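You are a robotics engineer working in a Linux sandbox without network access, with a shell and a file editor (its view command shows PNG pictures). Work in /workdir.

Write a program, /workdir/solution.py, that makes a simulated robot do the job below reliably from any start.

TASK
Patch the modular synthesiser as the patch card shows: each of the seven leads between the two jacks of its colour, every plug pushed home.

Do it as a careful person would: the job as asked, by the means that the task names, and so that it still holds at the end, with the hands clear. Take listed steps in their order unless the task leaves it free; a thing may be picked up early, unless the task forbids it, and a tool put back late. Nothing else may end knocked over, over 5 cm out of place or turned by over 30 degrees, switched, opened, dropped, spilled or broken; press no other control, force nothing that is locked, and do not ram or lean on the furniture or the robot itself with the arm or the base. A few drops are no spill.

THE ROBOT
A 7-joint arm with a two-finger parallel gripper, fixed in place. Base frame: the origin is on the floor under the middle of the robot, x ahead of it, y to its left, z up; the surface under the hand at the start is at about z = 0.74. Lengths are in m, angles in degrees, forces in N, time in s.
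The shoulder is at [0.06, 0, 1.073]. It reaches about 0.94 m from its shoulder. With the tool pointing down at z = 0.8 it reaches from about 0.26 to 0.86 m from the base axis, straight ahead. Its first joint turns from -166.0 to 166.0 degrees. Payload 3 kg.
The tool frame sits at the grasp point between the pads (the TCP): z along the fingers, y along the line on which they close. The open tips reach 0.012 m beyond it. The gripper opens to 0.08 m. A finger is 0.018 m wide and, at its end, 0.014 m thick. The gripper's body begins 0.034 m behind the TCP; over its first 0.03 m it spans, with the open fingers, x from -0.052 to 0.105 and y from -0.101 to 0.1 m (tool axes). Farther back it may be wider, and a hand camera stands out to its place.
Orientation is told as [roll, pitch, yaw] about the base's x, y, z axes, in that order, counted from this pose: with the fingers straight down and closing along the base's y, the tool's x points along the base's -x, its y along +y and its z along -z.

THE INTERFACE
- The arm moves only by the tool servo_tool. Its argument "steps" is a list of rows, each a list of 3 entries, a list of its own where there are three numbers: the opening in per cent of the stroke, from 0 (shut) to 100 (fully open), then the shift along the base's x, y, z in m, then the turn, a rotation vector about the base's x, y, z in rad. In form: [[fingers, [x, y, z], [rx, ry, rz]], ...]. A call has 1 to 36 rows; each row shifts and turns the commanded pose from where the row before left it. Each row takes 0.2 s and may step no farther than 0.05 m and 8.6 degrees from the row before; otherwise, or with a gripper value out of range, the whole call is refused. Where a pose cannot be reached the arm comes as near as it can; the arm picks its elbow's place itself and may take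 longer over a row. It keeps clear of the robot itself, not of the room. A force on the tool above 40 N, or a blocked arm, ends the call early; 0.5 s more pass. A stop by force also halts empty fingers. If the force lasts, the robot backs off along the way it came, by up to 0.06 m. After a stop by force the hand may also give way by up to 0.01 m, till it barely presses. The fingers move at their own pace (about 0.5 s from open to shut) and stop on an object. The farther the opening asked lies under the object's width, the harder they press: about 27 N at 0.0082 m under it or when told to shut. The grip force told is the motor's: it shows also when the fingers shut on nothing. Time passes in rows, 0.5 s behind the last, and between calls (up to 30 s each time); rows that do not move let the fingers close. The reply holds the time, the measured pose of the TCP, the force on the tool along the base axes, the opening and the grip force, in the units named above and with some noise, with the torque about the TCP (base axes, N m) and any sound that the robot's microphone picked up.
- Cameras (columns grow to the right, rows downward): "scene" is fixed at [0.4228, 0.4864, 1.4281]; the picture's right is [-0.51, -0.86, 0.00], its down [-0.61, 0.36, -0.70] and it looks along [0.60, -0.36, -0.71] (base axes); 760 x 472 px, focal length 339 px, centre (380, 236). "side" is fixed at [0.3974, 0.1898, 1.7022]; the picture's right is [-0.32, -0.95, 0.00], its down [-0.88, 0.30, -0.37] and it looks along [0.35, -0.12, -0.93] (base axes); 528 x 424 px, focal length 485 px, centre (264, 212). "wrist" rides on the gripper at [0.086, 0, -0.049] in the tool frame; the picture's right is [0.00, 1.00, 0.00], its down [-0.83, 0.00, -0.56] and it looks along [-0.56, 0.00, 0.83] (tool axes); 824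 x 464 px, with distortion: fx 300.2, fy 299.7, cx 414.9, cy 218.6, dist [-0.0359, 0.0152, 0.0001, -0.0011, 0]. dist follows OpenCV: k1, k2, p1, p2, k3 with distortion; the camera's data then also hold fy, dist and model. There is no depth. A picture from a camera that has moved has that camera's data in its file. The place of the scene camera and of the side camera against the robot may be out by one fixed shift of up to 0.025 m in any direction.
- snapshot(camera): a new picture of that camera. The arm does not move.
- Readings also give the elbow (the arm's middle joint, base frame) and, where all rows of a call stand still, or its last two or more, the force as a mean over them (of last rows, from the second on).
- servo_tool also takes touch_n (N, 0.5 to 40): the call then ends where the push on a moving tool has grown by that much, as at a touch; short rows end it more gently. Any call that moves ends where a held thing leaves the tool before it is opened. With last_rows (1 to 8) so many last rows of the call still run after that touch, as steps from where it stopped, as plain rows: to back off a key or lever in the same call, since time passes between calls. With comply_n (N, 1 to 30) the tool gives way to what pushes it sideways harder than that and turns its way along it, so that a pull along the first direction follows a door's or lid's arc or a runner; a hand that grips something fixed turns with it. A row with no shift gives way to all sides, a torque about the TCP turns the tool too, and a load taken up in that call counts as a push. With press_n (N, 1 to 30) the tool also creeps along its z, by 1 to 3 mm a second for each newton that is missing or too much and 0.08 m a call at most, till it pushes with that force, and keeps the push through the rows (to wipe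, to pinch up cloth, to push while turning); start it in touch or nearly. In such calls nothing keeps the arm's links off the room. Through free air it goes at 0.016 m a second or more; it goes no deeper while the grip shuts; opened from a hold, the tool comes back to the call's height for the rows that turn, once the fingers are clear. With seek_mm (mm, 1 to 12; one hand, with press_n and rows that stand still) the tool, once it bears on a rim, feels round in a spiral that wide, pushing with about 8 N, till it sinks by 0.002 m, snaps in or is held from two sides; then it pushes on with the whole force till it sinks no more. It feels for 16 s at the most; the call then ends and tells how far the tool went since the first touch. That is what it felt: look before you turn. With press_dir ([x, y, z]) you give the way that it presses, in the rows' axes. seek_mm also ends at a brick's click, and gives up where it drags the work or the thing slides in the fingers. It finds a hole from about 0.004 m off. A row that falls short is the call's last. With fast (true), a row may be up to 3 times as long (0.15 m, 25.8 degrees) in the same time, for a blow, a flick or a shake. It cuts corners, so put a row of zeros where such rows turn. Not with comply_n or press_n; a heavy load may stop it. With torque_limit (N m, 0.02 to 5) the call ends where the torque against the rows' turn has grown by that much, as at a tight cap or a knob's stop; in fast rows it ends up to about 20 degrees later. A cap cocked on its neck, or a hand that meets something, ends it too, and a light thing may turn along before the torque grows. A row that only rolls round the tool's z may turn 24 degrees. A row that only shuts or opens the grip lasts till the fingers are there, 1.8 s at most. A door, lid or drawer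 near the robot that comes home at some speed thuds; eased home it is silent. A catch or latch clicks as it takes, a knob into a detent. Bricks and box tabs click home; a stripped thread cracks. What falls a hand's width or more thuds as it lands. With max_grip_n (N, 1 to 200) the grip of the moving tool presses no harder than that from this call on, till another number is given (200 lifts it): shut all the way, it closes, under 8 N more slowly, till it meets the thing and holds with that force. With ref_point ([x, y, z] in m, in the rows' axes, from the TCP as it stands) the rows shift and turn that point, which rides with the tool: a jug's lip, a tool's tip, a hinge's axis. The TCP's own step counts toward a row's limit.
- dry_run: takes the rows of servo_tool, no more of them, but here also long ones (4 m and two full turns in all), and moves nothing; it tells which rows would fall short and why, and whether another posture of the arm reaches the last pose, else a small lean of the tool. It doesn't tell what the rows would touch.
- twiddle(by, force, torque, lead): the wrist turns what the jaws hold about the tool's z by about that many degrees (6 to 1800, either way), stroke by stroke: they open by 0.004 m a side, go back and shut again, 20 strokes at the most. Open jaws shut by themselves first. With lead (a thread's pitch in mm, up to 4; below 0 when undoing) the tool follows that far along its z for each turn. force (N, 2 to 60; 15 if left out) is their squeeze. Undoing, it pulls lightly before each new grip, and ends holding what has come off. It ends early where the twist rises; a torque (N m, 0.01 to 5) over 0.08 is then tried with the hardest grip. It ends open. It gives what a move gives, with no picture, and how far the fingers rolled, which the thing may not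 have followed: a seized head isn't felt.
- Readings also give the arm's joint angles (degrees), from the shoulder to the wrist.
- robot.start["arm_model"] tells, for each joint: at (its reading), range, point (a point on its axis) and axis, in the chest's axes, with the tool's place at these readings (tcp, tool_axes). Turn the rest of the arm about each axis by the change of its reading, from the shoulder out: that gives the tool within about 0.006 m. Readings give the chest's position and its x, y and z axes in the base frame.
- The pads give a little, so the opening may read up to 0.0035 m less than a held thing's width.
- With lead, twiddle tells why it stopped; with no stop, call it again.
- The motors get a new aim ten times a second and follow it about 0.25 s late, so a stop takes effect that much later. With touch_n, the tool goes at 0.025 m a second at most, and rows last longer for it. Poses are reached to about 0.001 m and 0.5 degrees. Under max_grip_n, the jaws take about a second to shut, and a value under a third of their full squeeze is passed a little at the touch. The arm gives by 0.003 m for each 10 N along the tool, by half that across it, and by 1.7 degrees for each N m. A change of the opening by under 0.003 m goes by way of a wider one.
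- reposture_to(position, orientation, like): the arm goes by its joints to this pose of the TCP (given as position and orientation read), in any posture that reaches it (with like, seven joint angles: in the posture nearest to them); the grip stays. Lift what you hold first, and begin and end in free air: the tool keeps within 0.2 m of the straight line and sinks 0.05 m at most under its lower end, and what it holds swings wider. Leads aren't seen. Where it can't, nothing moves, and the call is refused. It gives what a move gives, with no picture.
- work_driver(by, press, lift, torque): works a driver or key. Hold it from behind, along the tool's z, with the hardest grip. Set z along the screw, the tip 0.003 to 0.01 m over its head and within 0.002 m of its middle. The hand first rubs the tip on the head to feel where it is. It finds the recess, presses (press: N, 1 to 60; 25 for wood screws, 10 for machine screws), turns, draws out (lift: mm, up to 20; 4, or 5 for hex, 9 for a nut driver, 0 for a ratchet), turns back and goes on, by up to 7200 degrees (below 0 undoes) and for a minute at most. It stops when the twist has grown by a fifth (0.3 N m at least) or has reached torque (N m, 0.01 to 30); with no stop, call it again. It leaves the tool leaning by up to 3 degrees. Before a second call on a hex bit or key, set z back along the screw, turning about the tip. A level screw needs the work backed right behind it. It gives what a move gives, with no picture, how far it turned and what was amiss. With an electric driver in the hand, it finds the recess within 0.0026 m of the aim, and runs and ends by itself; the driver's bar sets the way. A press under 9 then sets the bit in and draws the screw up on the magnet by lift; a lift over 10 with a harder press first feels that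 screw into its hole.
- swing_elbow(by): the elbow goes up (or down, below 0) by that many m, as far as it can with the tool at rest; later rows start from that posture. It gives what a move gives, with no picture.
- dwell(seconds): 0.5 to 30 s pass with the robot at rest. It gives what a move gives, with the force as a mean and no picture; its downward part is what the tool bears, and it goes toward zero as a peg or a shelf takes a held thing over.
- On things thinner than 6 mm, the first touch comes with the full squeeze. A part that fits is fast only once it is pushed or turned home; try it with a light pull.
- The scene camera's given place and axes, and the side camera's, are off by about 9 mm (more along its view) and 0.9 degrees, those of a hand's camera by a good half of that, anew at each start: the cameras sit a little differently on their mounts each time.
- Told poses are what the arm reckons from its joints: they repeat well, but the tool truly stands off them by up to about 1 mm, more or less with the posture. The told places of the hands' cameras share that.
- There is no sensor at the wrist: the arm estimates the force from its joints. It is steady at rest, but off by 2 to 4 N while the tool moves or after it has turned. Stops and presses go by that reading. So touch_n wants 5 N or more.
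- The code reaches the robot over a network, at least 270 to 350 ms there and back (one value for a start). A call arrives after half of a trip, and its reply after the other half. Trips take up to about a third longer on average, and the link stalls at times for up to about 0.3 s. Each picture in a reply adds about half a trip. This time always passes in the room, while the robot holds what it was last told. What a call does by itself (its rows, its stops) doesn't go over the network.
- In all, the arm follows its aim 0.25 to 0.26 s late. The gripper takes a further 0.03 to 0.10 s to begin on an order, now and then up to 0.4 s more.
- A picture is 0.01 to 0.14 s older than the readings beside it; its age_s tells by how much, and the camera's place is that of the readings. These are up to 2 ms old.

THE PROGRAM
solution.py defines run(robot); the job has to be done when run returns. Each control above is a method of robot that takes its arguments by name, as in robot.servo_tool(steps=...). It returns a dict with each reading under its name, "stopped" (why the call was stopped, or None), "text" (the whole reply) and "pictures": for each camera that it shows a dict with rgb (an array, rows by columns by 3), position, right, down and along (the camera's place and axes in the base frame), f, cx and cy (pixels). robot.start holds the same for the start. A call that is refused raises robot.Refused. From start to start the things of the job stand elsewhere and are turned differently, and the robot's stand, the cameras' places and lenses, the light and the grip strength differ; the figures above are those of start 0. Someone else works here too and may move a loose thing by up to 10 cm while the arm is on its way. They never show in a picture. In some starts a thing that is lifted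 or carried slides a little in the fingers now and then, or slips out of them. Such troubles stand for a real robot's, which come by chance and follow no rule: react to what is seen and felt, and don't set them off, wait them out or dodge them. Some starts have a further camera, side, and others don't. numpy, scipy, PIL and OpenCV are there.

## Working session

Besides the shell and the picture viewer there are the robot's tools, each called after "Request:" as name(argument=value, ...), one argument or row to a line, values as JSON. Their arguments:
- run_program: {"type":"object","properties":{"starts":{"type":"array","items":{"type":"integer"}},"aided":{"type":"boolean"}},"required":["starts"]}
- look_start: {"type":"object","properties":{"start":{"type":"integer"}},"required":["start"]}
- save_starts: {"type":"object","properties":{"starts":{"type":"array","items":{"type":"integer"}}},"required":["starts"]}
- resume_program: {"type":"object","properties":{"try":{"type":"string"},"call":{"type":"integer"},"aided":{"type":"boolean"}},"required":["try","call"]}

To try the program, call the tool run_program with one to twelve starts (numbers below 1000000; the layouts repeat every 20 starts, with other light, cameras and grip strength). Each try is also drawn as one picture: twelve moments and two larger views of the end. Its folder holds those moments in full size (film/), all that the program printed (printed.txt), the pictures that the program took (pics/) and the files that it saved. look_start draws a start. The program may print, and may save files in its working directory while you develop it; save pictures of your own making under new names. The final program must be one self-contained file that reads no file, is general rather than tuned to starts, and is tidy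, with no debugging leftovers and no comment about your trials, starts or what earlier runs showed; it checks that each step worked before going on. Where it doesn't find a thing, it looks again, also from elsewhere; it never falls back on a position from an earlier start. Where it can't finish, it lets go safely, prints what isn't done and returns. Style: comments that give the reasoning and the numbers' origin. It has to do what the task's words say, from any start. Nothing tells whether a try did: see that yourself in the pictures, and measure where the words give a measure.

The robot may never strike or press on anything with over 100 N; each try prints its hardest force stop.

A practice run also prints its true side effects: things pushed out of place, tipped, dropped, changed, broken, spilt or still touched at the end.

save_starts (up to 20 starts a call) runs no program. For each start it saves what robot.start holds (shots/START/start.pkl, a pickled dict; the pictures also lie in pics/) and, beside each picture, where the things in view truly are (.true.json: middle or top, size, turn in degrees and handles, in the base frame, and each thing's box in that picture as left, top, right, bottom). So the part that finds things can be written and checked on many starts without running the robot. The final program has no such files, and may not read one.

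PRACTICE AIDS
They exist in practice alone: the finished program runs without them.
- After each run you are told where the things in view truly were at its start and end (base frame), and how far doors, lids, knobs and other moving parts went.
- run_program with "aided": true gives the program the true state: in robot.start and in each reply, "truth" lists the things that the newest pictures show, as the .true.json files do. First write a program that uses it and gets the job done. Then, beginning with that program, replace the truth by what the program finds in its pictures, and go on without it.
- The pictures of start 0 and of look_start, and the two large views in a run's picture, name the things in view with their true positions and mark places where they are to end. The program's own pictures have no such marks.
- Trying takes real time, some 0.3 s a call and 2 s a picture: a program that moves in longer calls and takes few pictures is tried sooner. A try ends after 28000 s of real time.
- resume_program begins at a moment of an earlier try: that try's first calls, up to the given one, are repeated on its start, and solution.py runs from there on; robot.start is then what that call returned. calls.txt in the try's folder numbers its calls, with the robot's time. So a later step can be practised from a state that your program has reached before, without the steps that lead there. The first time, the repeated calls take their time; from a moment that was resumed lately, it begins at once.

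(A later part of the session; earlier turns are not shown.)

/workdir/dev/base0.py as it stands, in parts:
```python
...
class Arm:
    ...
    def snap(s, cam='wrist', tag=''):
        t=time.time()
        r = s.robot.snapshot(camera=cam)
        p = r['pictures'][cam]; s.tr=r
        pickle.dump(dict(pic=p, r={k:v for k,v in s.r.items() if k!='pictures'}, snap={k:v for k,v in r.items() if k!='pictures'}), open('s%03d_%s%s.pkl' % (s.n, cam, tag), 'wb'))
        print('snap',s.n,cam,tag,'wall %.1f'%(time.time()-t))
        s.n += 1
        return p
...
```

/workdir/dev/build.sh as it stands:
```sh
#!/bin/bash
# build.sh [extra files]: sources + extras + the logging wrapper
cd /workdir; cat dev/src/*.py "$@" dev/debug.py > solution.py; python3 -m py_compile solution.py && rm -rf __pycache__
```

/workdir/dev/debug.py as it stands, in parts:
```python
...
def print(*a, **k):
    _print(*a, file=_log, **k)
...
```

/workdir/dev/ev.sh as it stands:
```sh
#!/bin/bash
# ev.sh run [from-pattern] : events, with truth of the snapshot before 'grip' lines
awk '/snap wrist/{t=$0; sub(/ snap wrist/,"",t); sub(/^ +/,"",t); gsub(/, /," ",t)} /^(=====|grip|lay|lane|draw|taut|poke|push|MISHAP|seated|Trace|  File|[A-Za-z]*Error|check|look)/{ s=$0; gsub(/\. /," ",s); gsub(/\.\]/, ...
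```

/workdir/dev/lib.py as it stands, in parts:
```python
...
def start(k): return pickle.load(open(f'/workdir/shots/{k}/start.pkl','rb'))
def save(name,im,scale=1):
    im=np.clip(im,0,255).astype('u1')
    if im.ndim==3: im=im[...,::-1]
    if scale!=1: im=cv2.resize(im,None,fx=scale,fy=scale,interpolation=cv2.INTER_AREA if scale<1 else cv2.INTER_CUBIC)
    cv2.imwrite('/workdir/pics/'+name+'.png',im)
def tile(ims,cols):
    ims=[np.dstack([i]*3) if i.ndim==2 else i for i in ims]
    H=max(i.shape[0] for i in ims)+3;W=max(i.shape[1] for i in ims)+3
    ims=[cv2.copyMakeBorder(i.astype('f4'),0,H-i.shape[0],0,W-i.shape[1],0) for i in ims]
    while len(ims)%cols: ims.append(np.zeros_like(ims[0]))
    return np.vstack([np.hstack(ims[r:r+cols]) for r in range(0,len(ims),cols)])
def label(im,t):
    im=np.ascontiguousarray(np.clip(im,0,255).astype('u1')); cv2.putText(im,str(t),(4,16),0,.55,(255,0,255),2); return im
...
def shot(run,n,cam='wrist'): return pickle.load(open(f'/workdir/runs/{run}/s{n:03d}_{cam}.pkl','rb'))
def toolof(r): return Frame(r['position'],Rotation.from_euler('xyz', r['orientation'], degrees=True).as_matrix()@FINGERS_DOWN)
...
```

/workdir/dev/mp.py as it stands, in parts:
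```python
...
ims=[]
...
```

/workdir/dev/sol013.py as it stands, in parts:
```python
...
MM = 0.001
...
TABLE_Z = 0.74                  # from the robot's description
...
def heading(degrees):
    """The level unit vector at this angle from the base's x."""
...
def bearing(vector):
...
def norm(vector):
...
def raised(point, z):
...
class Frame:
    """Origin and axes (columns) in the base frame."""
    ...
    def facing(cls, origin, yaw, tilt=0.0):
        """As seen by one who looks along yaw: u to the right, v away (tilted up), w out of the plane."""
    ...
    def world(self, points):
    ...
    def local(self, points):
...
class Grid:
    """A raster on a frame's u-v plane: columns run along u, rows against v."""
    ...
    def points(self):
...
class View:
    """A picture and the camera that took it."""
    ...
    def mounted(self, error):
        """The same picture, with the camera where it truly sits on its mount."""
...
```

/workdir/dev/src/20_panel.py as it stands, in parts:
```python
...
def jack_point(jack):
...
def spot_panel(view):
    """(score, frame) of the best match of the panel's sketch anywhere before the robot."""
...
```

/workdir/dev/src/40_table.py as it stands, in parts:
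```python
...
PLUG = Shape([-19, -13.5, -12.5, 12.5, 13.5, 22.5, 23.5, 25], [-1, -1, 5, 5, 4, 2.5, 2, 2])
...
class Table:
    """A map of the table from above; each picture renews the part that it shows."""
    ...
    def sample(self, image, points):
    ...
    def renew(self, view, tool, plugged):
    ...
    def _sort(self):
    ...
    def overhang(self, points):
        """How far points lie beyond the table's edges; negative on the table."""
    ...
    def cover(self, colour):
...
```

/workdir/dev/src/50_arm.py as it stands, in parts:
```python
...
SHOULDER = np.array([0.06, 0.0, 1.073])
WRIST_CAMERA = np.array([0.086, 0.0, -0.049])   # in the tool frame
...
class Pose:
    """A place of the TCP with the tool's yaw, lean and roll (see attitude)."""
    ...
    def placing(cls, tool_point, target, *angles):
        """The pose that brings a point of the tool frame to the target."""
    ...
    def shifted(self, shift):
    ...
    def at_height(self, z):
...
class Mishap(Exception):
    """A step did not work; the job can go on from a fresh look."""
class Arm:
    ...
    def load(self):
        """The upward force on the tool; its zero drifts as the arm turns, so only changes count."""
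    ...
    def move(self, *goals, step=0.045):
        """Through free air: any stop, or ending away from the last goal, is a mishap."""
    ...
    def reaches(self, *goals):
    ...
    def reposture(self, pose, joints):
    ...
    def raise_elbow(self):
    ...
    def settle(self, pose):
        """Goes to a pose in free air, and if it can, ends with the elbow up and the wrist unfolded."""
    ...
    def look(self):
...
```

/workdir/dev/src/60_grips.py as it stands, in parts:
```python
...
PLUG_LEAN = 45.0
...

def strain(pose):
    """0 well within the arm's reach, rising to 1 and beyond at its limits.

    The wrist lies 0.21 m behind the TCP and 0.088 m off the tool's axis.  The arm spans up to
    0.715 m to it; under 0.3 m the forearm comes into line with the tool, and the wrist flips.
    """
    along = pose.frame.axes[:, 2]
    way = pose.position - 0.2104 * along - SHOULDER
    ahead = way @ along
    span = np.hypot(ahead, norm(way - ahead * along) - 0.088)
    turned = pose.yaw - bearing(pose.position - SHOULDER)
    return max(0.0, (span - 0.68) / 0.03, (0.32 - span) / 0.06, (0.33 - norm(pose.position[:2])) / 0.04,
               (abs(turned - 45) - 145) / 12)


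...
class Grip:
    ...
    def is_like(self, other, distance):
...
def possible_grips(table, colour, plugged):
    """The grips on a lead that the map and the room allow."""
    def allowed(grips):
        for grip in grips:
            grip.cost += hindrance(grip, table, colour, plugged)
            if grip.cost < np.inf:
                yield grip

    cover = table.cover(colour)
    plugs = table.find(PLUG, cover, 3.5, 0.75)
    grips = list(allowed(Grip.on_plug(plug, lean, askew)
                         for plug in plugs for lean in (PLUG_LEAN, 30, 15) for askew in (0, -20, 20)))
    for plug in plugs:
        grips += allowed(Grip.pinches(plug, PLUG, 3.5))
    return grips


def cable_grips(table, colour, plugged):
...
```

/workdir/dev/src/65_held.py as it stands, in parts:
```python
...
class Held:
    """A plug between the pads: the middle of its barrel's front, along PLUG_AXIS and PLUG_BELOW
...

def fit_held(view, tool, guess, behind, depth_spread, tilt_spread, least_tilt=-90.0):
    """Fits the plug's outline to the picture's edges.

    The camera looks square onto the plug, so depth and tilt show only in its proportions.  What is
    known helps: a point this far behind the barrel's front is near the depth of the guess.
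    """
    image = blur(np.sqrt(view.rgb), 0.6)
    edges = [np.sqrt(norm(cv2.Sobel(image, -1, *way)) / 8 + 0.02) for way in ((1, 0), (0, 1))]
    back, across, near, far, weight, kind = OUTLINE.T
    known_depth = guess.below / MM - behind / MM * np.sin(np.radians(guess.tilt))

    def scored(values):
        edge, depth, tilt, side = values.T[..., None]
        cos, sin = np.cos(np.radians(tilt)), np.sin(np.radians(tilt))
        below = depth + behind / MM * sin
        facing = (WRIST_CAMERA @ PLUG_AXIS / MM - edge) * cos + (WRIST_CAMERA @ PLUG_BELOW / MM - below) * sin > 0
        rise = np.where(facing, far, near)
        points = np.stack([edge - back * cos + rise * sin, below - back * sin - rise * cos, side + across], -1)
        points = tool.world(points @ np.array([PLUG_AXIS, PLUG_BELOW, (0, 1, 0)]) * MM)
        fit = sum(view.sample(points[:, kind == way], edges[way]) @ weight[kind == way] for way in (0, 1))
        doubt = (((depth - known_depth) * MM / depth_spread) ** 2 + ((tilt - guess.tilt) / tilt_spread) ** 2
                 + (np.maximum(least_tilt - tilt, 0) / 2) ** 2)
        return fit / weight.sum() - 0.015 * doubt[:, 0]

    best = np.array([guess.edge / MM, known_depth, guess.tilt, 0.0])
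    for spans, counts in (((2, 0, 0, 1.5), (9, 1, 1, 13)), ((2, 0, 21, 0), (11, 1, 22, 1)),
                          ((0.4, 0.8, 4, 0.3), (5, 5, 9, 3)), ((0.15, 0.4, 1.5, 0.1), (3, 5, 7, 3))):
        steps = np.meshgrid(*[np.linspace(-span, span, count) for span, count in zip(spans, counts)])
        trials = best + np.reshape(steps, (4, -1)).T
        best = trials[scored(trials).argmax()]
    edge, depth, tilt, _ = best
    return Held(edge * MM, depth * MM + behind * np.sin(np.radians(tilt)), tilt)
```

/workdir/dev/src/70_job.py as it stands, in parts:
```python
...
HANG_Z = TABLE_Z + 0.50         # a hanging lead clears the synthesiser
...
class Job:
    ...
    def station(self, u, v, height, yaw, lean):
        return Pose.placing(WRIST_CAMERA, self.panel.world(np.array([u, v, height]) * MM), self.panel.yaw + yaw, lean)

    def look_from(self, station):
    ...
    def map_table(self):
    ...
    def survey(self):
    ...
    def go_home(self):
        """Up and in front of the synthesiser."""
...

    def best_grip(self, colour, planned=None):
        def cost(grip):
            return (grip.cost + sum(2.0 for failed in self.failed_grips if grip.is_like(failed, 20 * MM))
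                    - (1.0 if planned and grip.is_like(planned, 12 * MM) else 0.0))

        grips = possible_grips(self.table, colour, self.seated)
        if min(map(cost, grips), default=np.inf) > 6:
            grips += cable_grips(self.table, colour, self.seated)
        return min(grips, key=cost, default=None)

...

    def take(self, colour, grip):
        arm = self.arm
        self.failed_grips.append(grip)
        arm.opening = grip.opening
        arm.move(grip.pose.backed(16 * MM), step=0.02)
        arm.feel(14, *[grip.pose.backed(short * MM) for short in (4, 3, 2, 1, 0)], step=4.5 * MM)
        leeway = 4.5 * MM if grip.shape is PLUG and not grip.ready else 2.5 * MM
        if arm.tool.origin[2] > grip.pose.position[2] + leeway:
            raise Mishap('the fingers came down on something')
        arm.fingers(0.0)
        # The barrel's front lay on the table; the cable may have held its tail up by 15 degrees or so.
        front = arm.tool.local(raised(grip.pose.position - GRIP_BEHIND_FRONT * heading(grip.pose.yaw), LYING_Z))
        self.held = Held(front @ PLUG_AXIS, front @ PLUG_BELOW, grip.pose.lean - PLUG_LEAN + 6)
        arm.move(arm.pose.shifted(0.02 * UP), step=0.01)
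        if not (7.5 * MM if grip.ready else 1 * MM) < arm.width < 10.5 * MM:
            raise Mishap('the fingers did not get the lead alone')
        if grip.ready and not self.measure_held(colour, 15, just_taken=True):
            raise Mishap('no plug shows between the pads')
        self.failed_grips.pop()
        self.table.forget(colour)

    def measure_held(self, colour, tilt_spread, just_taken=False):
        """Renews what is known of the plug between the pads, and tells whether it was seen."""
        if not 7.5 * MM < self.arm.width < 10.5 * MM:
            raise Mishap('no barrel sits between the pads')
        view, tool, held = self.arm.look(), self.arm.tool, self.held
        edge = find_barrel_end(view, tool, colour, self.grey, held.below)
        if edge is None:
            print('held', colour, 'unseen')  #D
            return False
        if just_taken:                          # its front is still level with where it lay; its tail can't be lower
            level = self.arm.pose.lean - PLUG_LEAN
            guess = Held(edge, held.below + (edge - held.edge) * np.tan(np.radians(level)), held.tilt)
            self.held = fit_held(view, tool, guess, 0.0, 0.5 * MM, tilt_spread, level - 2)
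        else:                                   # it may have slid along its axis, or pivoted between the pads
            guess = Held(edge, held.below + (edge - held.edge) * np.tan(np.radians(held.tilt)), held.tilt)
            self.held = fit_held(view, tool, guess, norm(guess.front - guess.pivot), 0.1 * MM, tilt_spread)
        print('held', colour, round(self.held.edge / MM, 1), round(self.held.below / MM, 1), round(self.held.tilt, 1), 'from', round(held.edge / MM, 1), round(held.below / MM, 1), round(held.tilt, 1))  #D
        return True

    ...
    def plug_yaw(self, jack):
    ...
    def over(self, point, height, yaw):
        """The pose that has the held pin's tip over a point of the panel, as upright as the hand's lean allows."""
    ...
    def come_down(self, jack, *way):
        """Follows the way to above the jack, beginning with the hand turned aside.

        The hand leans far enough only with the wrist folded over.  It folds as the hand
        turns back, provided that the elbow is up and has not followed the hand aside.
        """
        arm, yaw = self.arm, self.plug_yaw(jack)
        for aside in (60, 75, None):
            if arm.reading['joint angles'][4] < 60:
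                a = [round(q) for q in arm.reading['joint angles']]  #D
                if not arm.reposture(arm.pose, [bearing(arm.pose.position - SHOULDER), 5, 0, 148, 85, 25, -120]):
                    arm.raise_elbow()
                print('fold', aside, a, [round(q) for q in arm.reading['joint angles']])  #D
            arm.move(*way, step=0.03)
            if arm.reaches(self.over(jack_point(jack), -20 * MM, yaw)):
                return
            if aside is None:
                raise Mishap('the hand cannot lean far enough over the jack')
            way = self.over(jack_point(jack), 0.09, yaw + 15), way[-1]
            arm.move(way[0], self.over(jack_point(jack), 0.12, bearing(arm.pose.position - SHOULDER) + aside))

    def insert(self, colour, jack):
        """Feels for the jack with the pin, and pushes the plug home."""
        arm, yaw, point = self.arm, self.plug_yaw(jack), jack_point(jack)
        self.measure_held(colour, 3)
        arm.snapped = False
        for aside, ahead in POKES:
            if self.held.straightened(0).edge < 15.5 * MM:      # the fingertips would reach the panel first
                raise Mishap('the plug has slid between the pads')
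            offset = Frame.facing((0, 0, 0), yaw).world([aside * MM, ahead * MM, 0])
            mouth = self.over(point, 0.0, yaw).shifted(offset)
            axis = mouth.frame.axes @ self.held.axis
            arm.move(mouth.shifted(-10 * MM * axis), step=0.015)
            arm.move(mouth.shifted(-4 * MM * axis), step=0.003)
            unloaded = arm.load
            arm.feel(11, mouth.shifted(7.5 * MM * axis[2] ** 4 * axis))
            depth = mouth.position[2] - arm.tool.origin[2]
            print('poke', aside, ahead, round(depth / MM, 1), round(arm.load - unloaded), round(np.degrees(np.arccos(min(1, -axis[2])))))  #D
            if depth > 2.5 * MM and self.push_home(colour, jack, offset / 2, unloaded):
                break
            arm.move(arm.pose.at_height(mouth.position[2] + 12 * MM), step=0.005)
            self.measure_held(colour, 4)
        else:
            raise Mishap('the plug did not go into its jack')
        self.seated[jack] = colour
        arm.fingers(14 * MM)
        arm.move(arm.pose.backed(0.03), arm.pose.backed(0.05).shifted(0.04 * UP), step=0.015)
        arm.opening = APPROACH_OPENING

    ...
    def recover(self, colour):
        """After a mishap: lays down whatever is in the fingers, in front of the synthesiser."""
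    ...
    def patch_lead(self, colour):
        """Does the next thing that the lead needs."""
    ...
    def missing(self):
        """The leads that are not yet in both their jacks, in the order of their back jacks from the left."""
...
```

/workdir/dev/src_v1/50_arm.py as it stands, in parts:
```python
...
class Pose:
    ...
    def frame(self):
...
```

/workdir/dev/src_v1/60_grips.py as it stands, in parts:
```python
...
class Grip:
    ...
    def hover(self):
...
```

```bash
cd /workdir; grep -B14 "^MISHAP blue the arm fell" runs/020_start9/log.txt | cut -c1-330; grep -A3 "^MISHAP blue the arm fell" runs/020_start9/log.txt | cut -c1-400; sed -n '/#536 /,/#545 /p' runs/020_start2/log.txt | cut -c1-180; python3 dev/mp.py 2 0.7 - 020_start3:447,last,$(grep "snap wrist" runs/020_start3/log.txt | sed -E 's/ +#([0-9]+).*/\1/' | awk '$1>447' | sed -n 1p) 020_start5:344,347,350
```

```text
   #311 servo[3] t=513.4 w=799 p=[0.4046, 0.0962, 0.7551] o=[-0.2, 45.1, 18.2] f=[-1.9, 2.18, 0.08] g=0.0085 q=[28, 32, -11, 129, 5, 65, -6] e=[0.28, 0.1, 1.3]  
   #312 servo[3] t=514.9 w=801 p=[0.4042, 0.0962, 0.7751] o=[-0.2, 45.1, 18.2] f=[-2.1, 0.3, -2.7] g=0.0085 q=[28, 29, -11, 130, 4, 67, -5] e=[0.27, 0.09, 1.31]  
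   #313 snap wrist [-36, -264, -26] t90 [-15, -196, -46] t90
held blue 19.5 9.9 0.5 from 21.4 10.1 6.0
lane [-121. -248.  -46.] -21
   #314 servo[11] t=518.6 w=806 p=[0.4079, 0.0971, 1.2401] o=[0.0, 9.9, 18.1] f=[0.5, 2.7, -0.2] g=0.0087 q=[30, -29, -10, 120, -4, 98, 3] e=[-0.0, -0.05, 1.39]  
   #315 servo[4] t=520.2 w=808 p=[0.3604, 0.1573, 1.2398] o=[0.1, 14.9, 45.8] f=[1.7, 2.7, 1.1] g=0.0087 q=[37, -29, -5, 120, -6, 103, -13] e=[-0.0, -0.06, 1.39]  
   #316 servo[17] t=524.8 w=814 p=[0.5452, 0.0832, 0.9098] o=[-0.3, -35.8, 46.1] f=[4.0, 6.0, 2.7] g=0.0087 q=[109, -22, -96, 148, 63, 0, -103] e=[0.18, -0.09, 1.36]  
   #317 servo[6] t=527.5 w=818 p=[0.606, 0.0599, 0.8556] o=[1.1, -44.6, 16.0] f=[3.2, 5.1, 1.8] g=0.0087 q=[163, -22, -157, 126, 163, 10, -177] e=[0.25, -0.02, 1.34]  ['out of reach, approached as far as the arm can: row 6 (row 6: joint 1, 5 at its end (1 is at the shoulder); short by 0.004 m and 4.0 degrees)']
   #318 dry_run would fall short: row 1 (row 1: joint 1, 5 at its end (1 is at the shoulder); short by 0.044 m and 4.0 degrees; another posture of the arm reaches the last pose)
   #319 servo[8] t=530.1 w=822 p=[0.6092, 0.0574, 0.9356] o=[-1.0, -44.5, 56.5] f=[4.8, 7.5, 2.0] g=0.0087 q=[114, -63, -97, 111, 133, -33, -208] e=[0.25, -0.23, 1.21]  ['out of reach, approached as far as the arm can: row 7 (row 7: joint 6, 7 at its end (1 is at the shoulder); short by 0.004 m and 4.0 degrees)']
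   #320 servo[7] t=532.4 w=826 p=[0.6068, 0.0604, 0.8623] o=[0.8, -44.7, 15.4] f=[2.4, 4.7, 2.2] g=0.0087 q=[164, -21, -158, 126, 164, 10, -177] e=[0.25, -0.02, 1.34]  ['out of reach, approached as far as the arm can: row 7 (row 7: joint 1, 5 at its end (1 is at the shoulder); short by 0.011 m and 3.0 degrees)']
   #321 dry_run would fall short: row 1 (row 1: joint 1, 5 at its end (1 is at the shoulder); short by 0.049 m and 4.0 degrees; another posture of the arm reaches the last pose)
   #322 servo[10] t=535.8 w=831 p=[0.6093, 0.0587, 0.9292] o=[0.2, -44.5, 55.5] f=[4.3, 8.1, 4.3] g=0.0087 q=[115, -64, -98, 110, 133, -33, -208] e=[0.26, -0.23, 1.2]  ['out of reach, approached as far as the arm can: row 7 (row 7: joint 6, 7 at its end (1 is at the shoulder); short by 0.004 m and 5.0 degrees)']
MISHAP blue the arm fell short
MISHAP blue the arm fell short
   #323 servo[18] t=537.9 w=834 p=[0.609, 0.0593, 0.9481] o=[-0.4, -44.6, 55.8] f=[4.8, 7.4, 3.5] g=0.0087 q=[114, -62, -96, 110, 135, -33, -209] e=[0.25, -0.22, 1.22]  ['out of reach, approached as far as the arm can: row 2 (row 2: joint 6, 7 at its end (1 is at the shoulder); short by 0.021 m and 1.0 degrees)']
Traceback (most recent call last):
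  File "solution.py", line 1454, in run
   #536 snap wrist 
grip orange ready [249. -89. -46.] [-107.   45.    0.] 0.5
   #539 dry_run would fall short: row 2, 3, 4, 5 (row 2: the arm is stretched; short by 0.034 m and 21.0 degrees; another posture of the arm reaches the last pose)
grip orange ready [249. -89. -46.] [-127.   45.    0.] 1.3
   #540 dry_run would fall short: row 2, 3, 4 (row 2: the arm is stretched; short by 0.029 m and 21.0 degrees; another posture of the arm reaches the last pose)
grip orange ready [260. -50. -46.] [-130.   45.    0.] 1.3
   #541 dry_run would fall short: row 2, 3, 4, 5 (row 2: the arm is stretched; short by 0.024 m and 21.0 degrees; another posture of the arm reaches the last pose)
grip orange ready [249. -89. -46.] [-107.   30.    0.] 1.5
   #542 dry_run would fall short: row 2 (row 2: the arm is stretched; short by 0.033 m and 20.0 degrees; another posture of the arm reaches the last pose)
grip orange ready [260. -50. -46.] [-110.   30.    0.] 1.6
   #543 dry_run would fall short: row 2, 3 (row 2: the arm is stretched; short by 0.029 m and 21.0 degrees; another posture of the arm reaches the last pose)
MISHAP orange no steady grip
   #544 servo[3] t=875.6 w=1353 p=[0.7048, -0.3799, 1.0377] o=[-0.1, 9.7, -19.1] f=[0.77, -0.99, -0.83] g=0.0178 q=[-33, 61, 12, 26, -12, 103, -9] e=[0.33, -0.16, 1.15]  
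===== orange 8
   #545 servo[8] t=877.0 w=1354 p=[0.6941, -0.366, 1.036] o=[0.0, 10.7, -17.4] f=[2.0, -0.7, -1.9] g=0.0178 q=[-31, 72, 24, 6, -26, 113, -12] e=[0.36, -0.14, 1.1]  ['out of reach, 
```

View /workdir/pics/a.png

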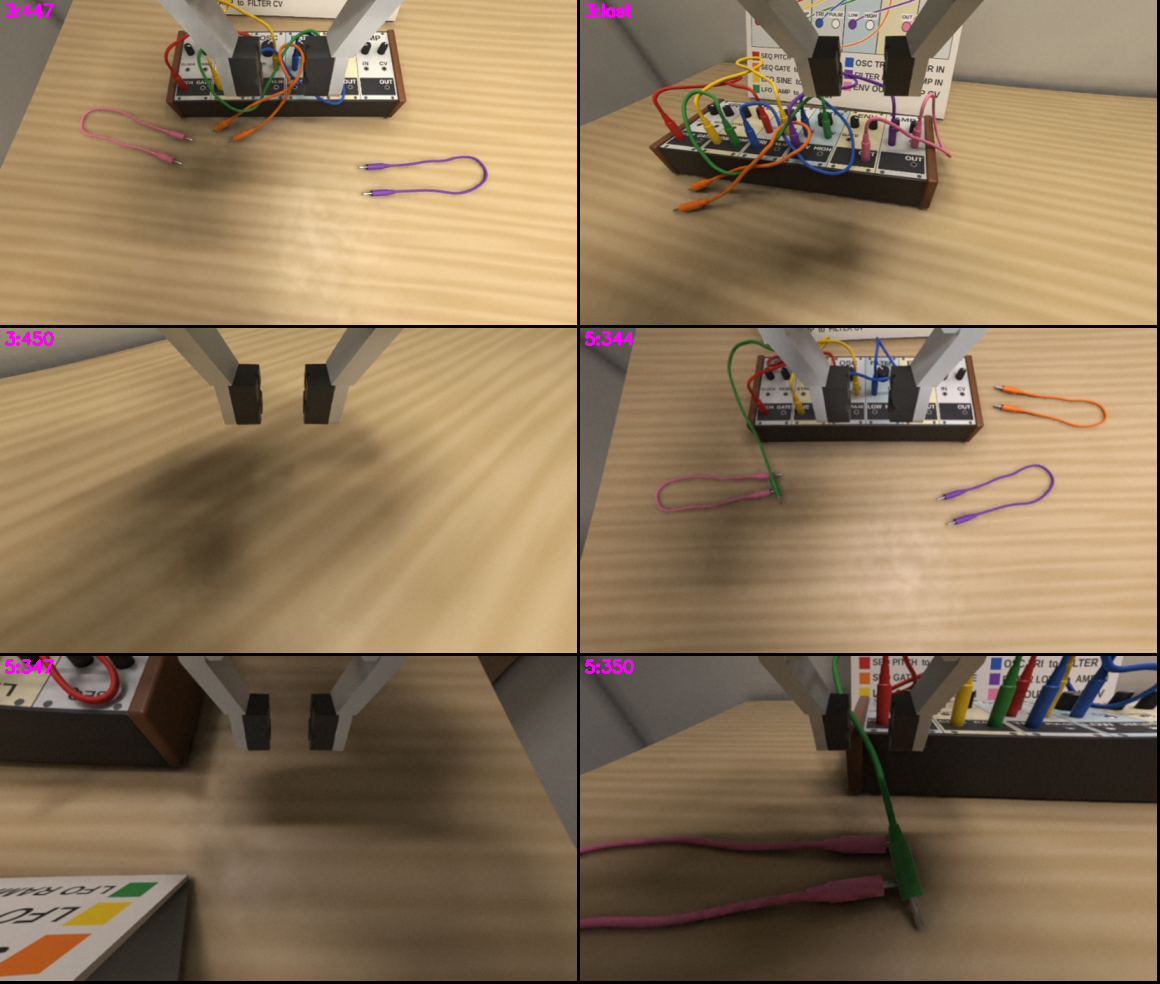

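```bash
cd /workdir; dev/ev.sh 020_start3 "===== green" | head -14 | cut -c1-130; grep -B9 -A3 "heard: .*pop" runs/020_start8/log.txt | cut -c1-260; S=$(sed -n '/===== green 6/,/===== orange/p' runs/020_start3/log.txt | grep "snap wrist" | sed -E 's/ +#([0-9]+).*/\1/' | head -9 | paste -sd,); echo $S; python3 dev/mp.py 3 0.5 - 020_start3:$S
```

```text
===== green 6
grip green ready [258 43 -45] [-108 45 0] 0.5 | #398 [256 44 -45] t90 [269 84 -45] t90
lane [ -97 -261 -46] -7
poke 0 0 6.0 5 1 | #412 [-69 -44 54] t1 [-167 -268 -43] t75
push 0 - 3.4 10 0.7
push 2 snap 0.7 13 1.1
===== green 7
grip green ready [-169 -269 -46] [ 7 45 0] 0.0 | #424 [-70 -42 11] t0 [-170 -270 -46] t90
poke 0 0 5.9 1 1 | #436 [-70 -42 11] t0 [43 -9 66] t1
push 0 snap 1.8 8 0.8
===== orange 8
grip orange cable [426 3 -45] [-44 0 0] 8.0 | #447 
look orange
MISHAP orange the lead is not in sight, or not within reach | #462 
held green 23.5 10.1 -22.5 from 23.9 8.7 -23.5
   #451 servo[2] t=725.9 w=1235 p=[0.6698, -0.0209, 0.8353] o=[-0.2, -46.2, 12.0] f=[-1.5, 0.9, -1.5] g=0.0086 q=[28, 32, -28, 120, 137, 23, -134] e=[0.28, 0.07, 1.3]  
   #452 servo[2] t=727.0 w=1238 p=[0.6679, -0.0213, 0.8309] o=[0.4, -46.0, 11.5] f=[0.1, -0.9, 1.2] g=0.0086 q=[28, 32, -28, 120, 137, 24, -134] e=[0.28, 0.07, 1.3]  
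   #453 servo[6] t=729.1 w=1242 p=[0.6656, -0.0217, 0.8252] o=[-0.5, -46.2, 12.2] f=[0.7, 0.3, 7.8] g=0.0086 q=[28, 33, -28, 121, 139, 24, -136] e=[0.28, 0.08, 1.3] {'touch_n': 11} 
poke 0 6.6 1.5 7 21
   #454 servo[3] t=730.5 w=1244 p=[0.6646, -0.0219, 0.8348] o=[-0.5, -46.0, 12.1] f=[0.6, -0.4, -1.9] g=0.0086 q=[28, 32, -28, 121, 137, 23, -135] e=[0.28, 0.07, 1.3]  
   #455 snap wrist [-71, -44, 11] t0 [41, -8, 30] t34
held green 24.0 11.0 -22.0 from 23.5 10.1 -22.5
MISHAP green the plug did not go into its jack
   #456 servo[19] t=735.7 w=1256 p=[0.4421, 0.1327, 0.8388] o=[0.5, 44.9, -9.8] f=[-1.7, -3.4, -1.8] g=0.0086 q=[44, 28, -32, 124, 28, 80, 2] e=[0.24, 0.11, 1.32]  ['heard: pop']
   #457 servo[4] t=737.4 w=1260 p=[0.4434, 0.131, 0.7741] o=[-0.2, 45.0, -10.7] f=[-3.1, -4.3, -0.7] g=0.0086 q=[42, 37, -30, 121, 33, 75, -2] e=[0.27, 0.14, 1.28]  
   #458 servo[4] t=739.0 w=1263 p=[0.4429, 0.1317, 0.7586] o=[-0.6, 45.3, -10.9] f=[-1.2, 0.9, 0.8] g=0.0086 q=[41, 40, -29, 120, 34, 74, -3] e=[0.28, 0.14, 1.27] {'touch_n': 10} 
   #459 servo[3] t=740.6 w=1265 p=[0.4431, 0.1316, 0.7586] o=[-0.2, 45.0, -10.3] f=[0.19, -0.14, -1.16] g=0.0177 q=[41, 40, -29, 120, 34, 74, -3] e=[0.28, 0.14, 1.27]  
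--
   #678 servo[22] t=1125.7 w=1793 p=[0.7781, -0.153, 0.8128] o=[-0.5, 0.0, 153.9] f=[-1.1, -4.4, 0.3] g=0.0179 q=[-27, 54, 20, 78, -21, 52, -156] e=[0.34, -0.11, 1.2]  
   #679 snap wrist [97, -43, 11] t1 [69, -85, -31] t41
   #680 servo[4] t=1128.6 w=1796 p=[0.7775, -0.1533, 0.9794] o=[-0.4, 0.0, 153.8] f=[0.5, -5.0, -0.7] g=0.0179 q=[-29, 41, 24, 76, -16, 67, -158] e=[0.31, -0.1, 1.26]  
   #681 servo[23] t=1134.0 w=1799 p=[0.4996, 0.0515, 0.996] o=[0.3, 20.0, -10.3] f=[-3.2, -2.5, 0.3] g=0.0179 q=[-10, -2, 14, 129, 6, 72, 12] e=[0.13, 0.01, 1.39]  
   #682 servo[12] t=1137.3 w=1801 p=[0.5572, -0.0663, 0.9553] o=[-0.3, -45.0, 44.9] f=[1.7, 1.4, 3.1] g=0.0179 q=[1, -1, -15, 143, 77, 38, -123] e=[0.13, -0.02, 1.39]  
   #683 servo[6] t=1139.3 w=1802 p=[0.5931, -0.0773, 0.8412] o=[-0.1, -45.1, 11.7] f=[-1.4, 0.1, 1.5] g=0.0179 q=[6, 20, -14, 133, 136, 23, -148] e=[0.25, 0.0, 1.34]  
   #684 dry_run every row is in reach
   #685 servo[4] t=1141.2 w=1805 p=[0.614, -0.0718, 0.8114] o=[0.0, -45.1, 11.9] f=[-1.8, 0.4, 1.3] g=0.0179 q=[6, 27, -12, 128, 139, 24, -150] e=[0.28, 0.0, 1.32]  
   #686 servo[3] t=1142.8 w=1808 p=[0.6137, -0.0716, 0.8115] o=[0.1, -45.1, 11.8] f=[-1.77, 0.7, 0.81] g=0.0088 q=[6, 27, -12, 128, 138, 24, -150] e=[0.28, 0.0, 1.32]  
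   #687 servo[11] t=1145.8 w=1815 p=[0.6134, -0.0721, 0.8405] o=[0.1, -45.0, 11.8] f=[0.3, 1.0, -1.0] g=0.0088 q=[5, 22, -11, 129, 135, 22, -146] e=[0.26, 0.0, 1.33]  ['heard: pop']
   #688 snap wrist [98, -44, 40] t1 [73, -85, -31] t41
held pink 20.8 7.5 -1.5 from 21.0 8.0 0.0
lane [  19. -248.  -45.] -21
396,398,401,406,412,424,427,432,436
```

View /workdir/pics/a.png

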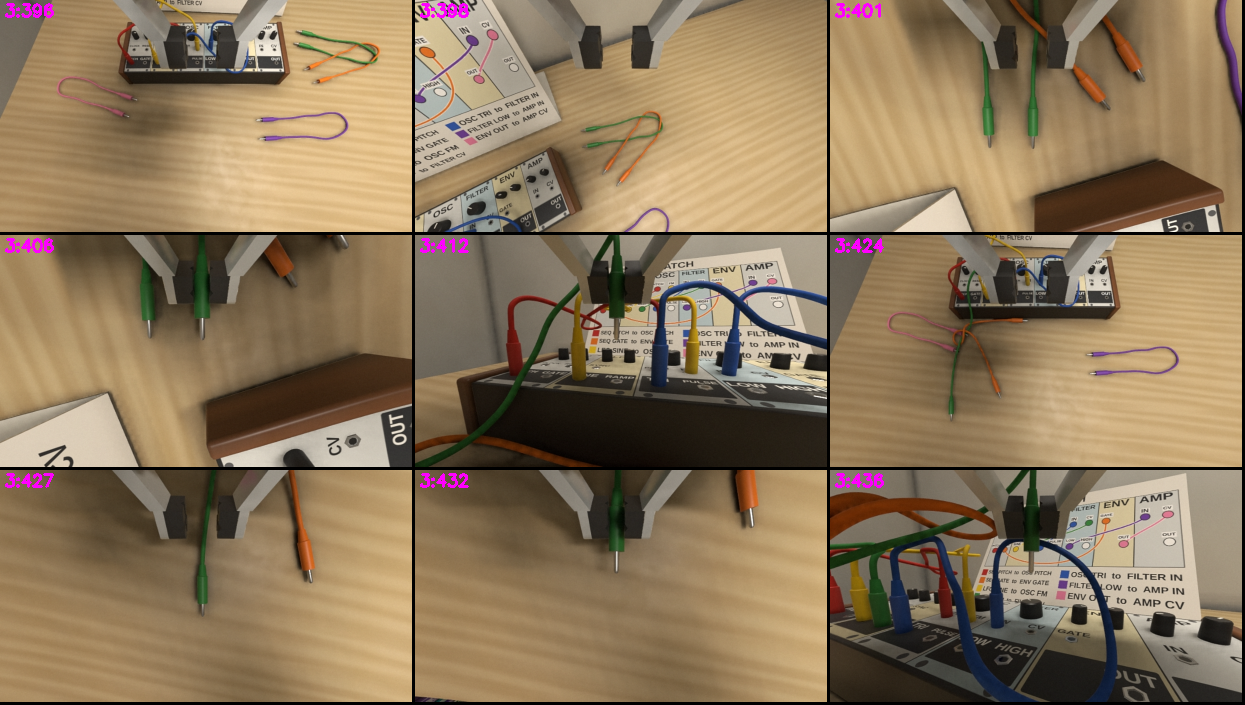

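```bash
cd /workdir; sed -n '/#406 /,/#412 /p' runs/020_start3/log.txt | cut -c1-200; ls runs/020_start3/film; cat runs/020_start3/calls.txt | sed -n '405,410p' | cut -c1-200
```

```text
   #406 snap wrist [256, 44, -25] t90 [269, 84, -45] t90
held green 19.7 10.2 0.5 from 21.0 10.0 6.0
lane [ -97. -261.  -46.] -7
   #407 servo[12] t=677.3 w=999 p=[0.5973, -0.1635, 1.2406] o=[-0.1, 10.1, -104.8] f=[0.0, -1.6, -2.8] g=0.0092 q=[-10, 1, -10, 92, 10, 88, 84] e=[0.14, -0.03, 1.39]  
   #408 servo[22] t=682.5 w=1008 p=[0.3446, 0.1023, 1.2404] o=[0.1, 14.9, 58.3] f=[8.8, -1.3, -0.5] g=0.0092 q=[21, -37, 3, 127, -7, 102, -36] e=[-0.06, -0.04, 1.38]  
   #409 servo[17] t=686.8 w=1016 p=[0.5498, 0.1165, 0.91] o=[-0.1, -35.7, 58.8] f=[8.3, -1.6, 0.8] g=0.0092 q=[44, 6, -32, 142, 80, 28, -117] e=[0.16, 0.04, 1.38]  
   #410 servo[7] t=689.0 w=1022 p=[0.6132, 0.1259, 0.8524] o=[0.1, -44.8, 15.5] f=[6.8, -1.0, -0.1] g=0.0092 q=[50, 27, -33, 126, 152, 16, -140] e=[0.23, 0.13, 1.32]  
   #411 dry_run every row is in reach
   #412 snap wrist [-69, -44, 54] t1 [-167, -268, -43] t75
00_0s.png
01_52s.png
02_86s.png
03_140s.png
04_201s.png
05_313s.png
06_432s.png
07_632s.png
08_739s.png
09_912s.png
10_1067s.png
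11_1257s.png
405 673.3 s servo_tool
406 673.6 s snapshot
407 677.3 s servo_tool
408 682.5 s servo_tool
409 686.8 s servo_tool
410 689.0 s servo_tool
```

```bash
cd /workdir; cat >> dev/lib.py <<'E'
def snaps(run): return sorted(int(f.split('/s')[-1].split('_')[0]) for f in glob.glob(f'/workdir/runs/{run}/s[0-9]*_wrist.pkl'))
def state(run): return pickle.load(open(f'/workdir/runs/{run}/state.pkl','rb'))
def table_at(run,upto,since=0,plugged=()):
    st=state(run); T=Table(Frame(*st['panel']),Frame(*st['card']),st['grey']); ns=snaps(run)
    L=open(f'/workdir/runs/{run}/log.txt').read()
    first=int(re.findall(r'#(\d+) snap',L[:L.index('\ntable ')])[-5])
    skip={int(n) for n in re.findall(r'#(\d+) snap[^\n]*\nheld',L)}
    T._real=T._sort; T._sort=lambda:None
    for n in ns:
        if max(first,since)<=n<=upto and n not in skip:
            s=shot(run,n); T.renew(View(s['pic']).mounted(st['mount']),toolof(s['r']),plugged)
    T._sort=T._real; T._sort()
    T.top=Frame(*st['top'][:2]); T.half_size=st['top'][2]; T.on_top=T.overhang(T.points)<-.02
    return T
import re
PAL=np.array([(255,0,0),(255,140,0),(240,230,0),(0,190,0),(0,60,255),(150,0,220),(255,130,200)],'f4')
def paint(T): return (PAL[T.number]*(T.covered*T.on_top)[...,None]+(40*T.seen+30*T.on_top)[...,None]*(1-T.covered*T.on_top)[...,None])
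def survey_end(run):
    L=open(f'/workdir/runs/{run}/log.txt').read(); return int(re.findall(r'#(\d+) snap',L[:L.index('\ntable ')])[-1])
E
python3 - <<'E'
exec(open('/workdir/dev/lib.py').read())
ims=[]
for k in range(20):
    s=start(k); v=View(s['pictures']['scene']); p=max((spot_panel(View(s['pictures'][c])) for c in('scene','wrist')),key=lambda f:f[0])[1]
    F=Frame.facing(raised(p.origin,.743),p.yaw); ims.append(label(v.sample(F.world(Grid((-.55,.55),(-.3,.28),.0036).points())),k))
save('a',tile(ims,4))
ims=[]
for k in (1,3,8,9):
    r='020_start%d'%k; T=table_at(r,survey_end(r)); ims.append(label(paint(T)[90:640,120:1200],k))
save('b',tile(ims,2),0.7)
E
```

```text
(no output)
```

View /workdir/pics/a.png

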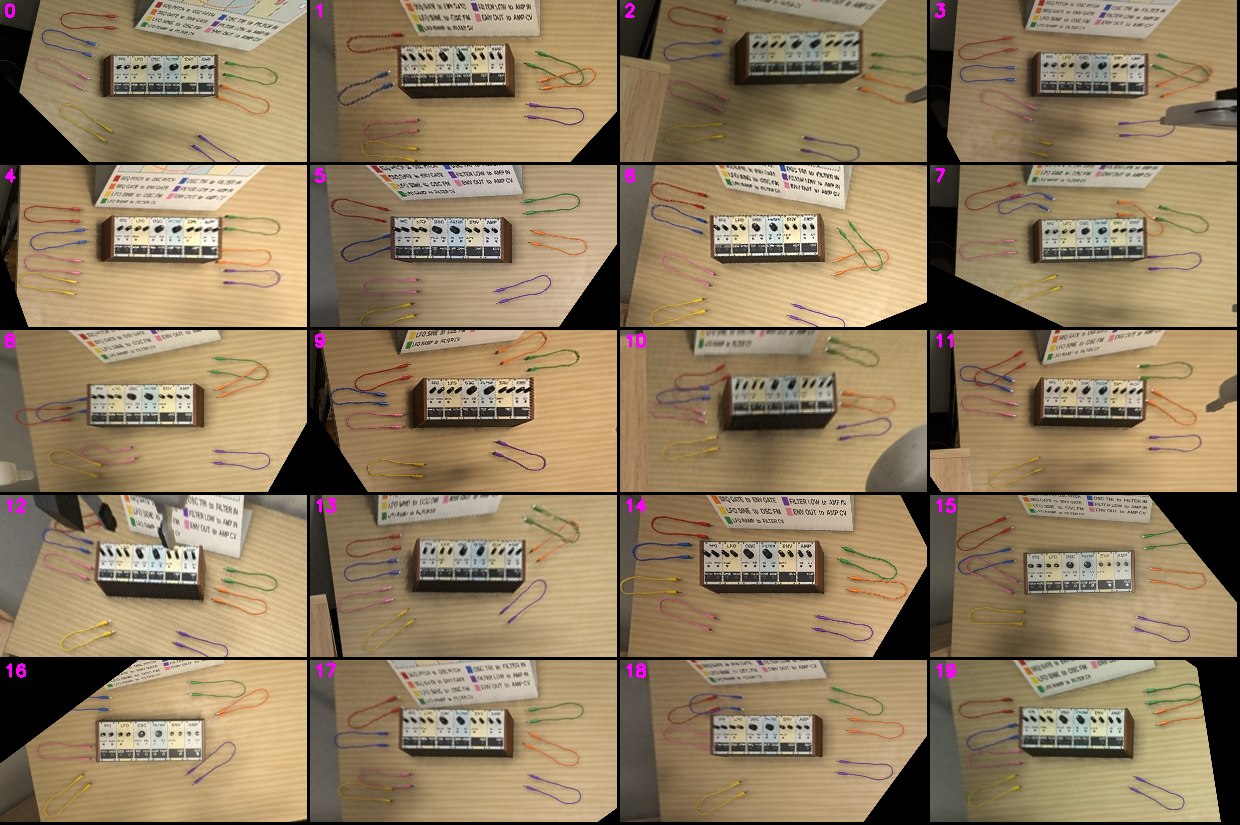

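View /workdir/pics/b.png

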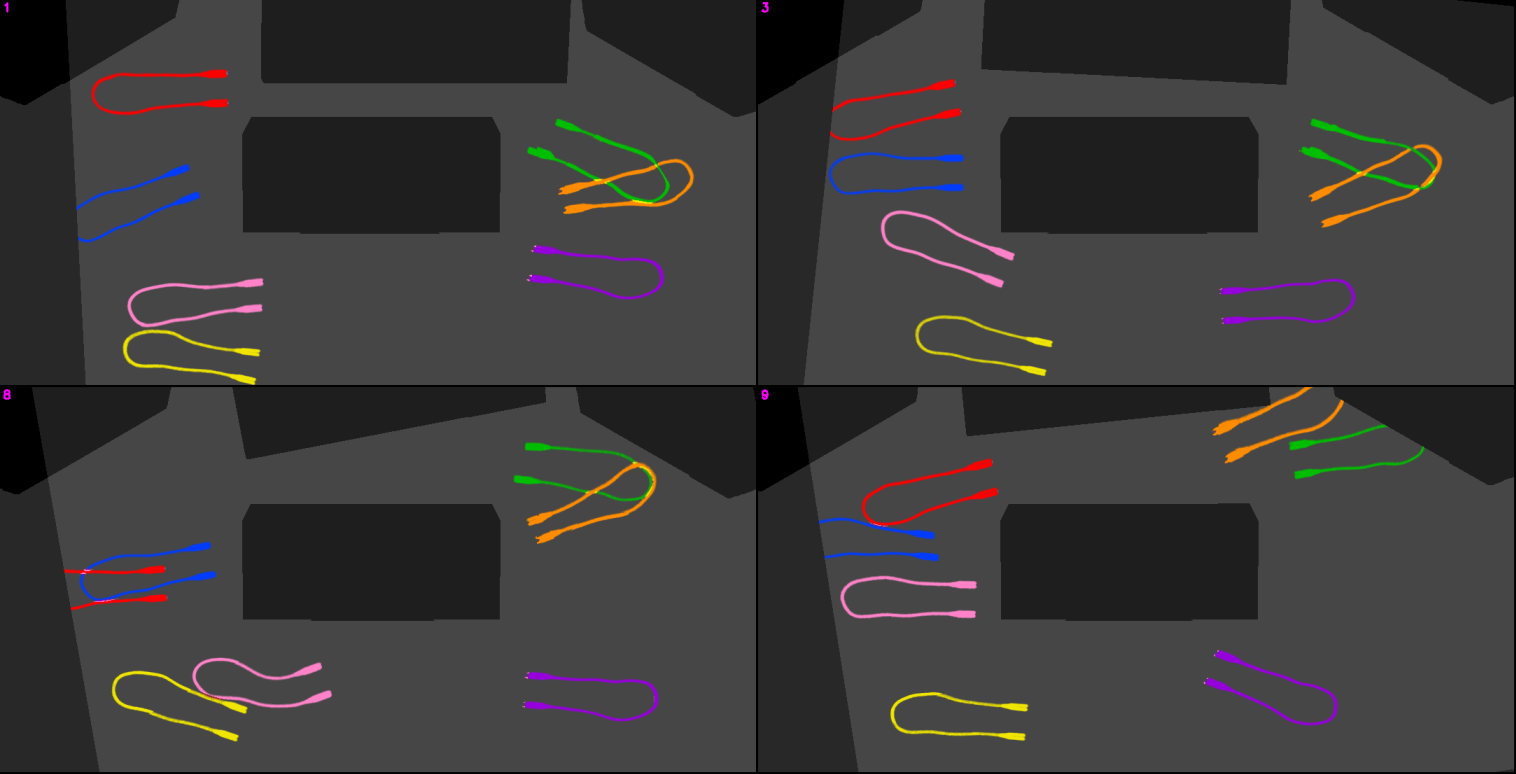

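```bash
cd /workdir; python3 - <<'E'
def sub(p,pairs):
    s=open(p).read()
    for a,b in pairs:
        assert a in s,(p,a)
        s=s.replace(a,b)
    open(p,'w').write(s)
sub('dev/src/65_held.py',[
("def fit_held(view, tool, guess, behind, depth_spread, tilt_spread, least_tilt=-90.0):",
 "def fit_held(view, tool, edge, guess, behind, slope, depth_spread, tilt_spread, least_tilt=-90.0):"),
("""    known helps: a point this far behind the barrel's front is near the depth of the guess.
""","""    known helps: a point this far behind the barrel's front is near where the guess has it, or has
    moved from there along this slope.
"""),
("""    known_depth = guess.below / MM - behind / MM * np.sin(np.radians(guess.tilt))

    def scored(values):
        edge, depth, tilt, side = values.T[..., None]
        cos, sin = np.cos(np.radians(tilt)), np.sin(np.radians(tilt))
        below = depth + behind / MM * sin
""","""
    def front_depth(edge, deeper, tilt):
        return deeper + (guess.below + (edge * MM - guess.edge) * np.tan(np.radians(slope))
                         + behind * (np.sin(np.radians(tilt)) - np.sin(np.radians(guess.tilt)))) / MM

    def scored(values):
        edge, deeper, tilt, side = values.T[..., None]
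        cos, sin = np.cos(np.radians(tilt)), np.sin(np.radians(tilt))
        below = front_depth(edge, deeper, tilt)
"""),
("(((depth - known_depth) * MM / depth_spread) ** 2","((deeper * MM / depth_spread) ** 2"),
("best = np.array([guess.edge / MM, known_depth, guess.tilt, 0.0])","best = np.array([edge / MM, 0.0, guess.tilt, 0.0])"),
("""    edge, depth, tilt, _ = best
    return Held(edge * MM, depth * MM + behind * np.sin(np.radians(tilt)), tilt)
""","""    return Held(best[0] * MM, front_depth(*best[:3]) * MM, best[2])
"""),
])
sub('dev/src/70_job.py',[
("""            guess = Held(edge, held.below + (edge - held.edge) * np.tan(np.radians(level)), held.tilt)
            self.held = fit_held(view, tool, guess, 0.0, 0.5 * MM, tilt_spread, level - 2)
""","""            self.held = fit_held(view, tool, edge, held, 0.0, level, 0.5 * MM, tilt_spread, level - 2)
"""),
("""            guess = Held(edge, held.below + (edge - held.edge) * np.tan(np.radians(held.tilt)), held.tilt)
            self.held = fit_held(view, tool, guess, norm(guess.front - guess.pivot), 0.1 * MM, tilt_spread)
""","""            self.held = fit_held(view, tool, edge, held, norm(held.front - held.pivot), held.tilt, 0.1 * MM, tilt_spread)
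"""),
("""        return Pose.placing(WRIST_CAMERA, self.panel.world(np.array([u, v, height]) * MM), self.panel.yaw + yaw, lean)
""","""        pose = Pose.placing(WRIST_CAMERA, self.panel.world(np.array([u, v, height]) * MM), self.panel.yaw + yaw, lean)
        return within_reach(pose)
"""),
])
sub('dev/src/60_grips.py',[
("for plug in plugs for lean in (PLUG_LEAN, 30, 15) for askew","for plug in plugs for lean in (PLUG_LEAN, 30) for askew"),
("""def strain(pose):
    \"\"\"0 well within the arm's reach, rising to 1 and beyond at its limits.

    The wrist lies 0.21 m behind the TCP and 0.088 m off the tool's axis.  The arm spans up to
    0.715 m to it; under 0.3 m the forearm comes into line with the tool, and the wrist flips.
    \"\"\"
    along = pose.frame.axes[:, 2]
    way = pose.position - 0.2104 * along - SHOULDER
    ahead = way @ along
    span = np.hypot(ahead, norm(way - ahead * along) - 0.088)
    turned""","""def wrist_span(pose):
    \"\"\"From the shoulder to the wrist, which lies 0.21 m behind the TCP and 0.088 m off the tool's axis.\"\"\"
    along = pose.frame.axes[:, 2]
    way = pose.position - 0.2104 * along - SHOULDER
    ahead = way @ along
    return np.hypot(ahead, norm(way - ahead * along) - 0.088)


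def within_reach(pose):
    \"\"\"The pose, drawn in till the elbow is well bent.\"\"\"
    while wrist_span(pose) > 0.66:
        pose = pose.shifted(-0.01 * heading(bearing(pose.position - SHOULDER)))
    return pose


def strain(pose):
    \"\"\"0 well within the arm's reach, rising to 1 and beyond at its limits.

    The arm spans up to 0.715 m; under 0.3 m the forearm comes into line with the tool, and the wrist flips.
    \"\"\"
    span = wrist_span(pose)
    turned"""),
])
p='dev/src/70_job.py'; s=open(p).read()
a=s.index("        arm, yaw = self.arm, self.plug_yaw(jack)\n        for aside in (60, 75, None)"); b=s.index('    def insert(')
s=s[:a]+'''        arm, joints = self.arm, self.arm.reading['joint angles']
        if joints[4] < 60 or abs(joints[2]) > 70:
            if not arm.reposture(arm.pose, [bearing(arm.pose.position - SHOULDER), 5, 0, 148, 85, 25, -120]):
                arm.raise_elbow()
            print('fold', np.round(joints), np.round(arm.reading['joint angles']))  #D
        arm.move(*way, step=0.03)
        if not arm.reaches(self.over(jack_point(jack), -20 * MM, self.plug_yaw(jack))):
            raise Mishap('the hand cannot lean far enough over the jack')

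'''+s[b:]
a=s.index("    def best_grip("); b=s.index('    def take(')
s=s[:a]+'''    def best_grip(self, colour, planned=None, loyalty=0.0):
        def cost(grip):
            return (grip.cost + sum(2.0 for failed in self.failed_grips if grip.is_like(failed, 20 * MM))
                    - (loyalty if planned and grip.is_like(planned, 12 * MM) else 0.0))

        grips = possible_grips(self.table, colour, self.seated)
        if min(map(cost, grips), default=np.inf) > 7:
            grips += cable_grips(self.table, colour, self.seated)
        for grip in sorted(grips, key=cost)[:12]:
            if self.arm.reaches(*self.way_to(grip), grip.pose):
                return grip
            self.failed_grips += [grip] * 3
        return None

    def way_to(self, grip):
        """To the hover over a grip: by way of a height at which the hand can turn above everything."""
        pose = self.arm.pose
        if norm(pose.position - grip.hover.position) < 0.02 and norm(pose.angles - grip.hover.angles) < 25:
            return [grip.hover]
        way = [pose.at_height(max(pose.position[2], TABLE_Z + 0.19)), grip.hover.at_height(TABLE_Z + 0.19)]
        return [within_reach(above) for above in way] + [grip.hover]

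    def close_in(self, colour):
        """Hovers over the best grip and returns it as seen from there, or None if there is none.

        A close look places a lead better, and shows whether it has been moved meanwhile.
        """
        grip = self.best_grip(colour)
        for looks in range(1, 6):
            if grip is None:
                return None
            print('grip', colour, 'ready' if grip.ready else 'barrel' if grip.shape is PLUG else 'cable', (self.panel.local(grip.piece.origin) / MM).round(), (grip.pose.angles - (self.panel.yaw, 0, 0)).round(), round(grip.cost, 1))  #D
            self.arm.move(*self.way_to(grip))
            self.map_table()
            planned, grip = grip, self.best_grip(colour, grip, loyalty=looks)
            if grip and grip.is_like(planned, 12 * MM):
                return grip
            if grip and looks > 1 and norm(grip.piece.origin - planned.piece.origin) < 4 * MM:
                self.arm.move(*self.way_to(grip))
                return grip
            if looks > 1 or grip is None or norm(grip.piece.origin - planned.piece.origin) > 20 * MM:
                self.failed_grips.append(planned)       # what is not on the table shows elsewhere from each side
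        raise Mishap('no steady grip')

'''+s[b:]
open(p,'w').write(s)
E
cat > dev/exp_ride.py <<'E'
LEADS, ATTEMPTS = 7, 8
def run(robot):
    job = Job(robot); arm = job.arm
    job.survey()
    T = job.table
    def crossing(a, b):
        return ((cv2.dilate((T.cover(a) > .6).astype('u1'), np.ones((7, 7))) > 0) & (T.cover(b) > .6)).sum() > 5 and (T.cover(b) > .6).sum() > 500
    order = job.missing()
    todo = [a for i, a in enumerate(order) if any(crossing(a, b) for b in order[i + 1:])]
    print('R todo', todo)
    hang = job.hang
    def mids(t): return {x['name'].split()[0]: np.round(job.panel.local(x['centre']) * 1000).astype(int).tolist() for x in t if 'lead' in x['name']}
    def hang2(over):
        pose = arm.pose
        inward = np.clip(norm(pose.position[:2]), 0.42, 0.62) / norm(pose.position[:2])
        for p in (Pose(raised(pose.position * (2 + inward) / 3, TABLE_Z + 0.15), *pose.angles), Pose(raised(pose.position * (1 + 2 * inward) / 3, TABLE_Z + 0.33), pose.yaw, (pose.lean + 10) / 2), Pose(raised(pose.position * inward, HANG_Z), pose.yaw, 10.0)):
            arm.move(p); r = robot.snapshot(camera='scene')
        arm.settle(over.at_height(HANG_Z))
        r = robot.snapshot(camera='scene')
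        print('R hang', {k: v for k, v in mids(r['truth']).items() if v[2] > -35 and k not in job.seated.values()})
    job.hang = hang2
    for colour in todo:
        for _ in range(3):
            print('=====', colour)
            try: job.patch_lead(colour); break
            except Mishap as m: print('MISHAP', m); job.recover(colour)
    job.go_home(); arm.look()
E
dev/build.sh dev/exp_ride.py
```

```text
(no output)
```

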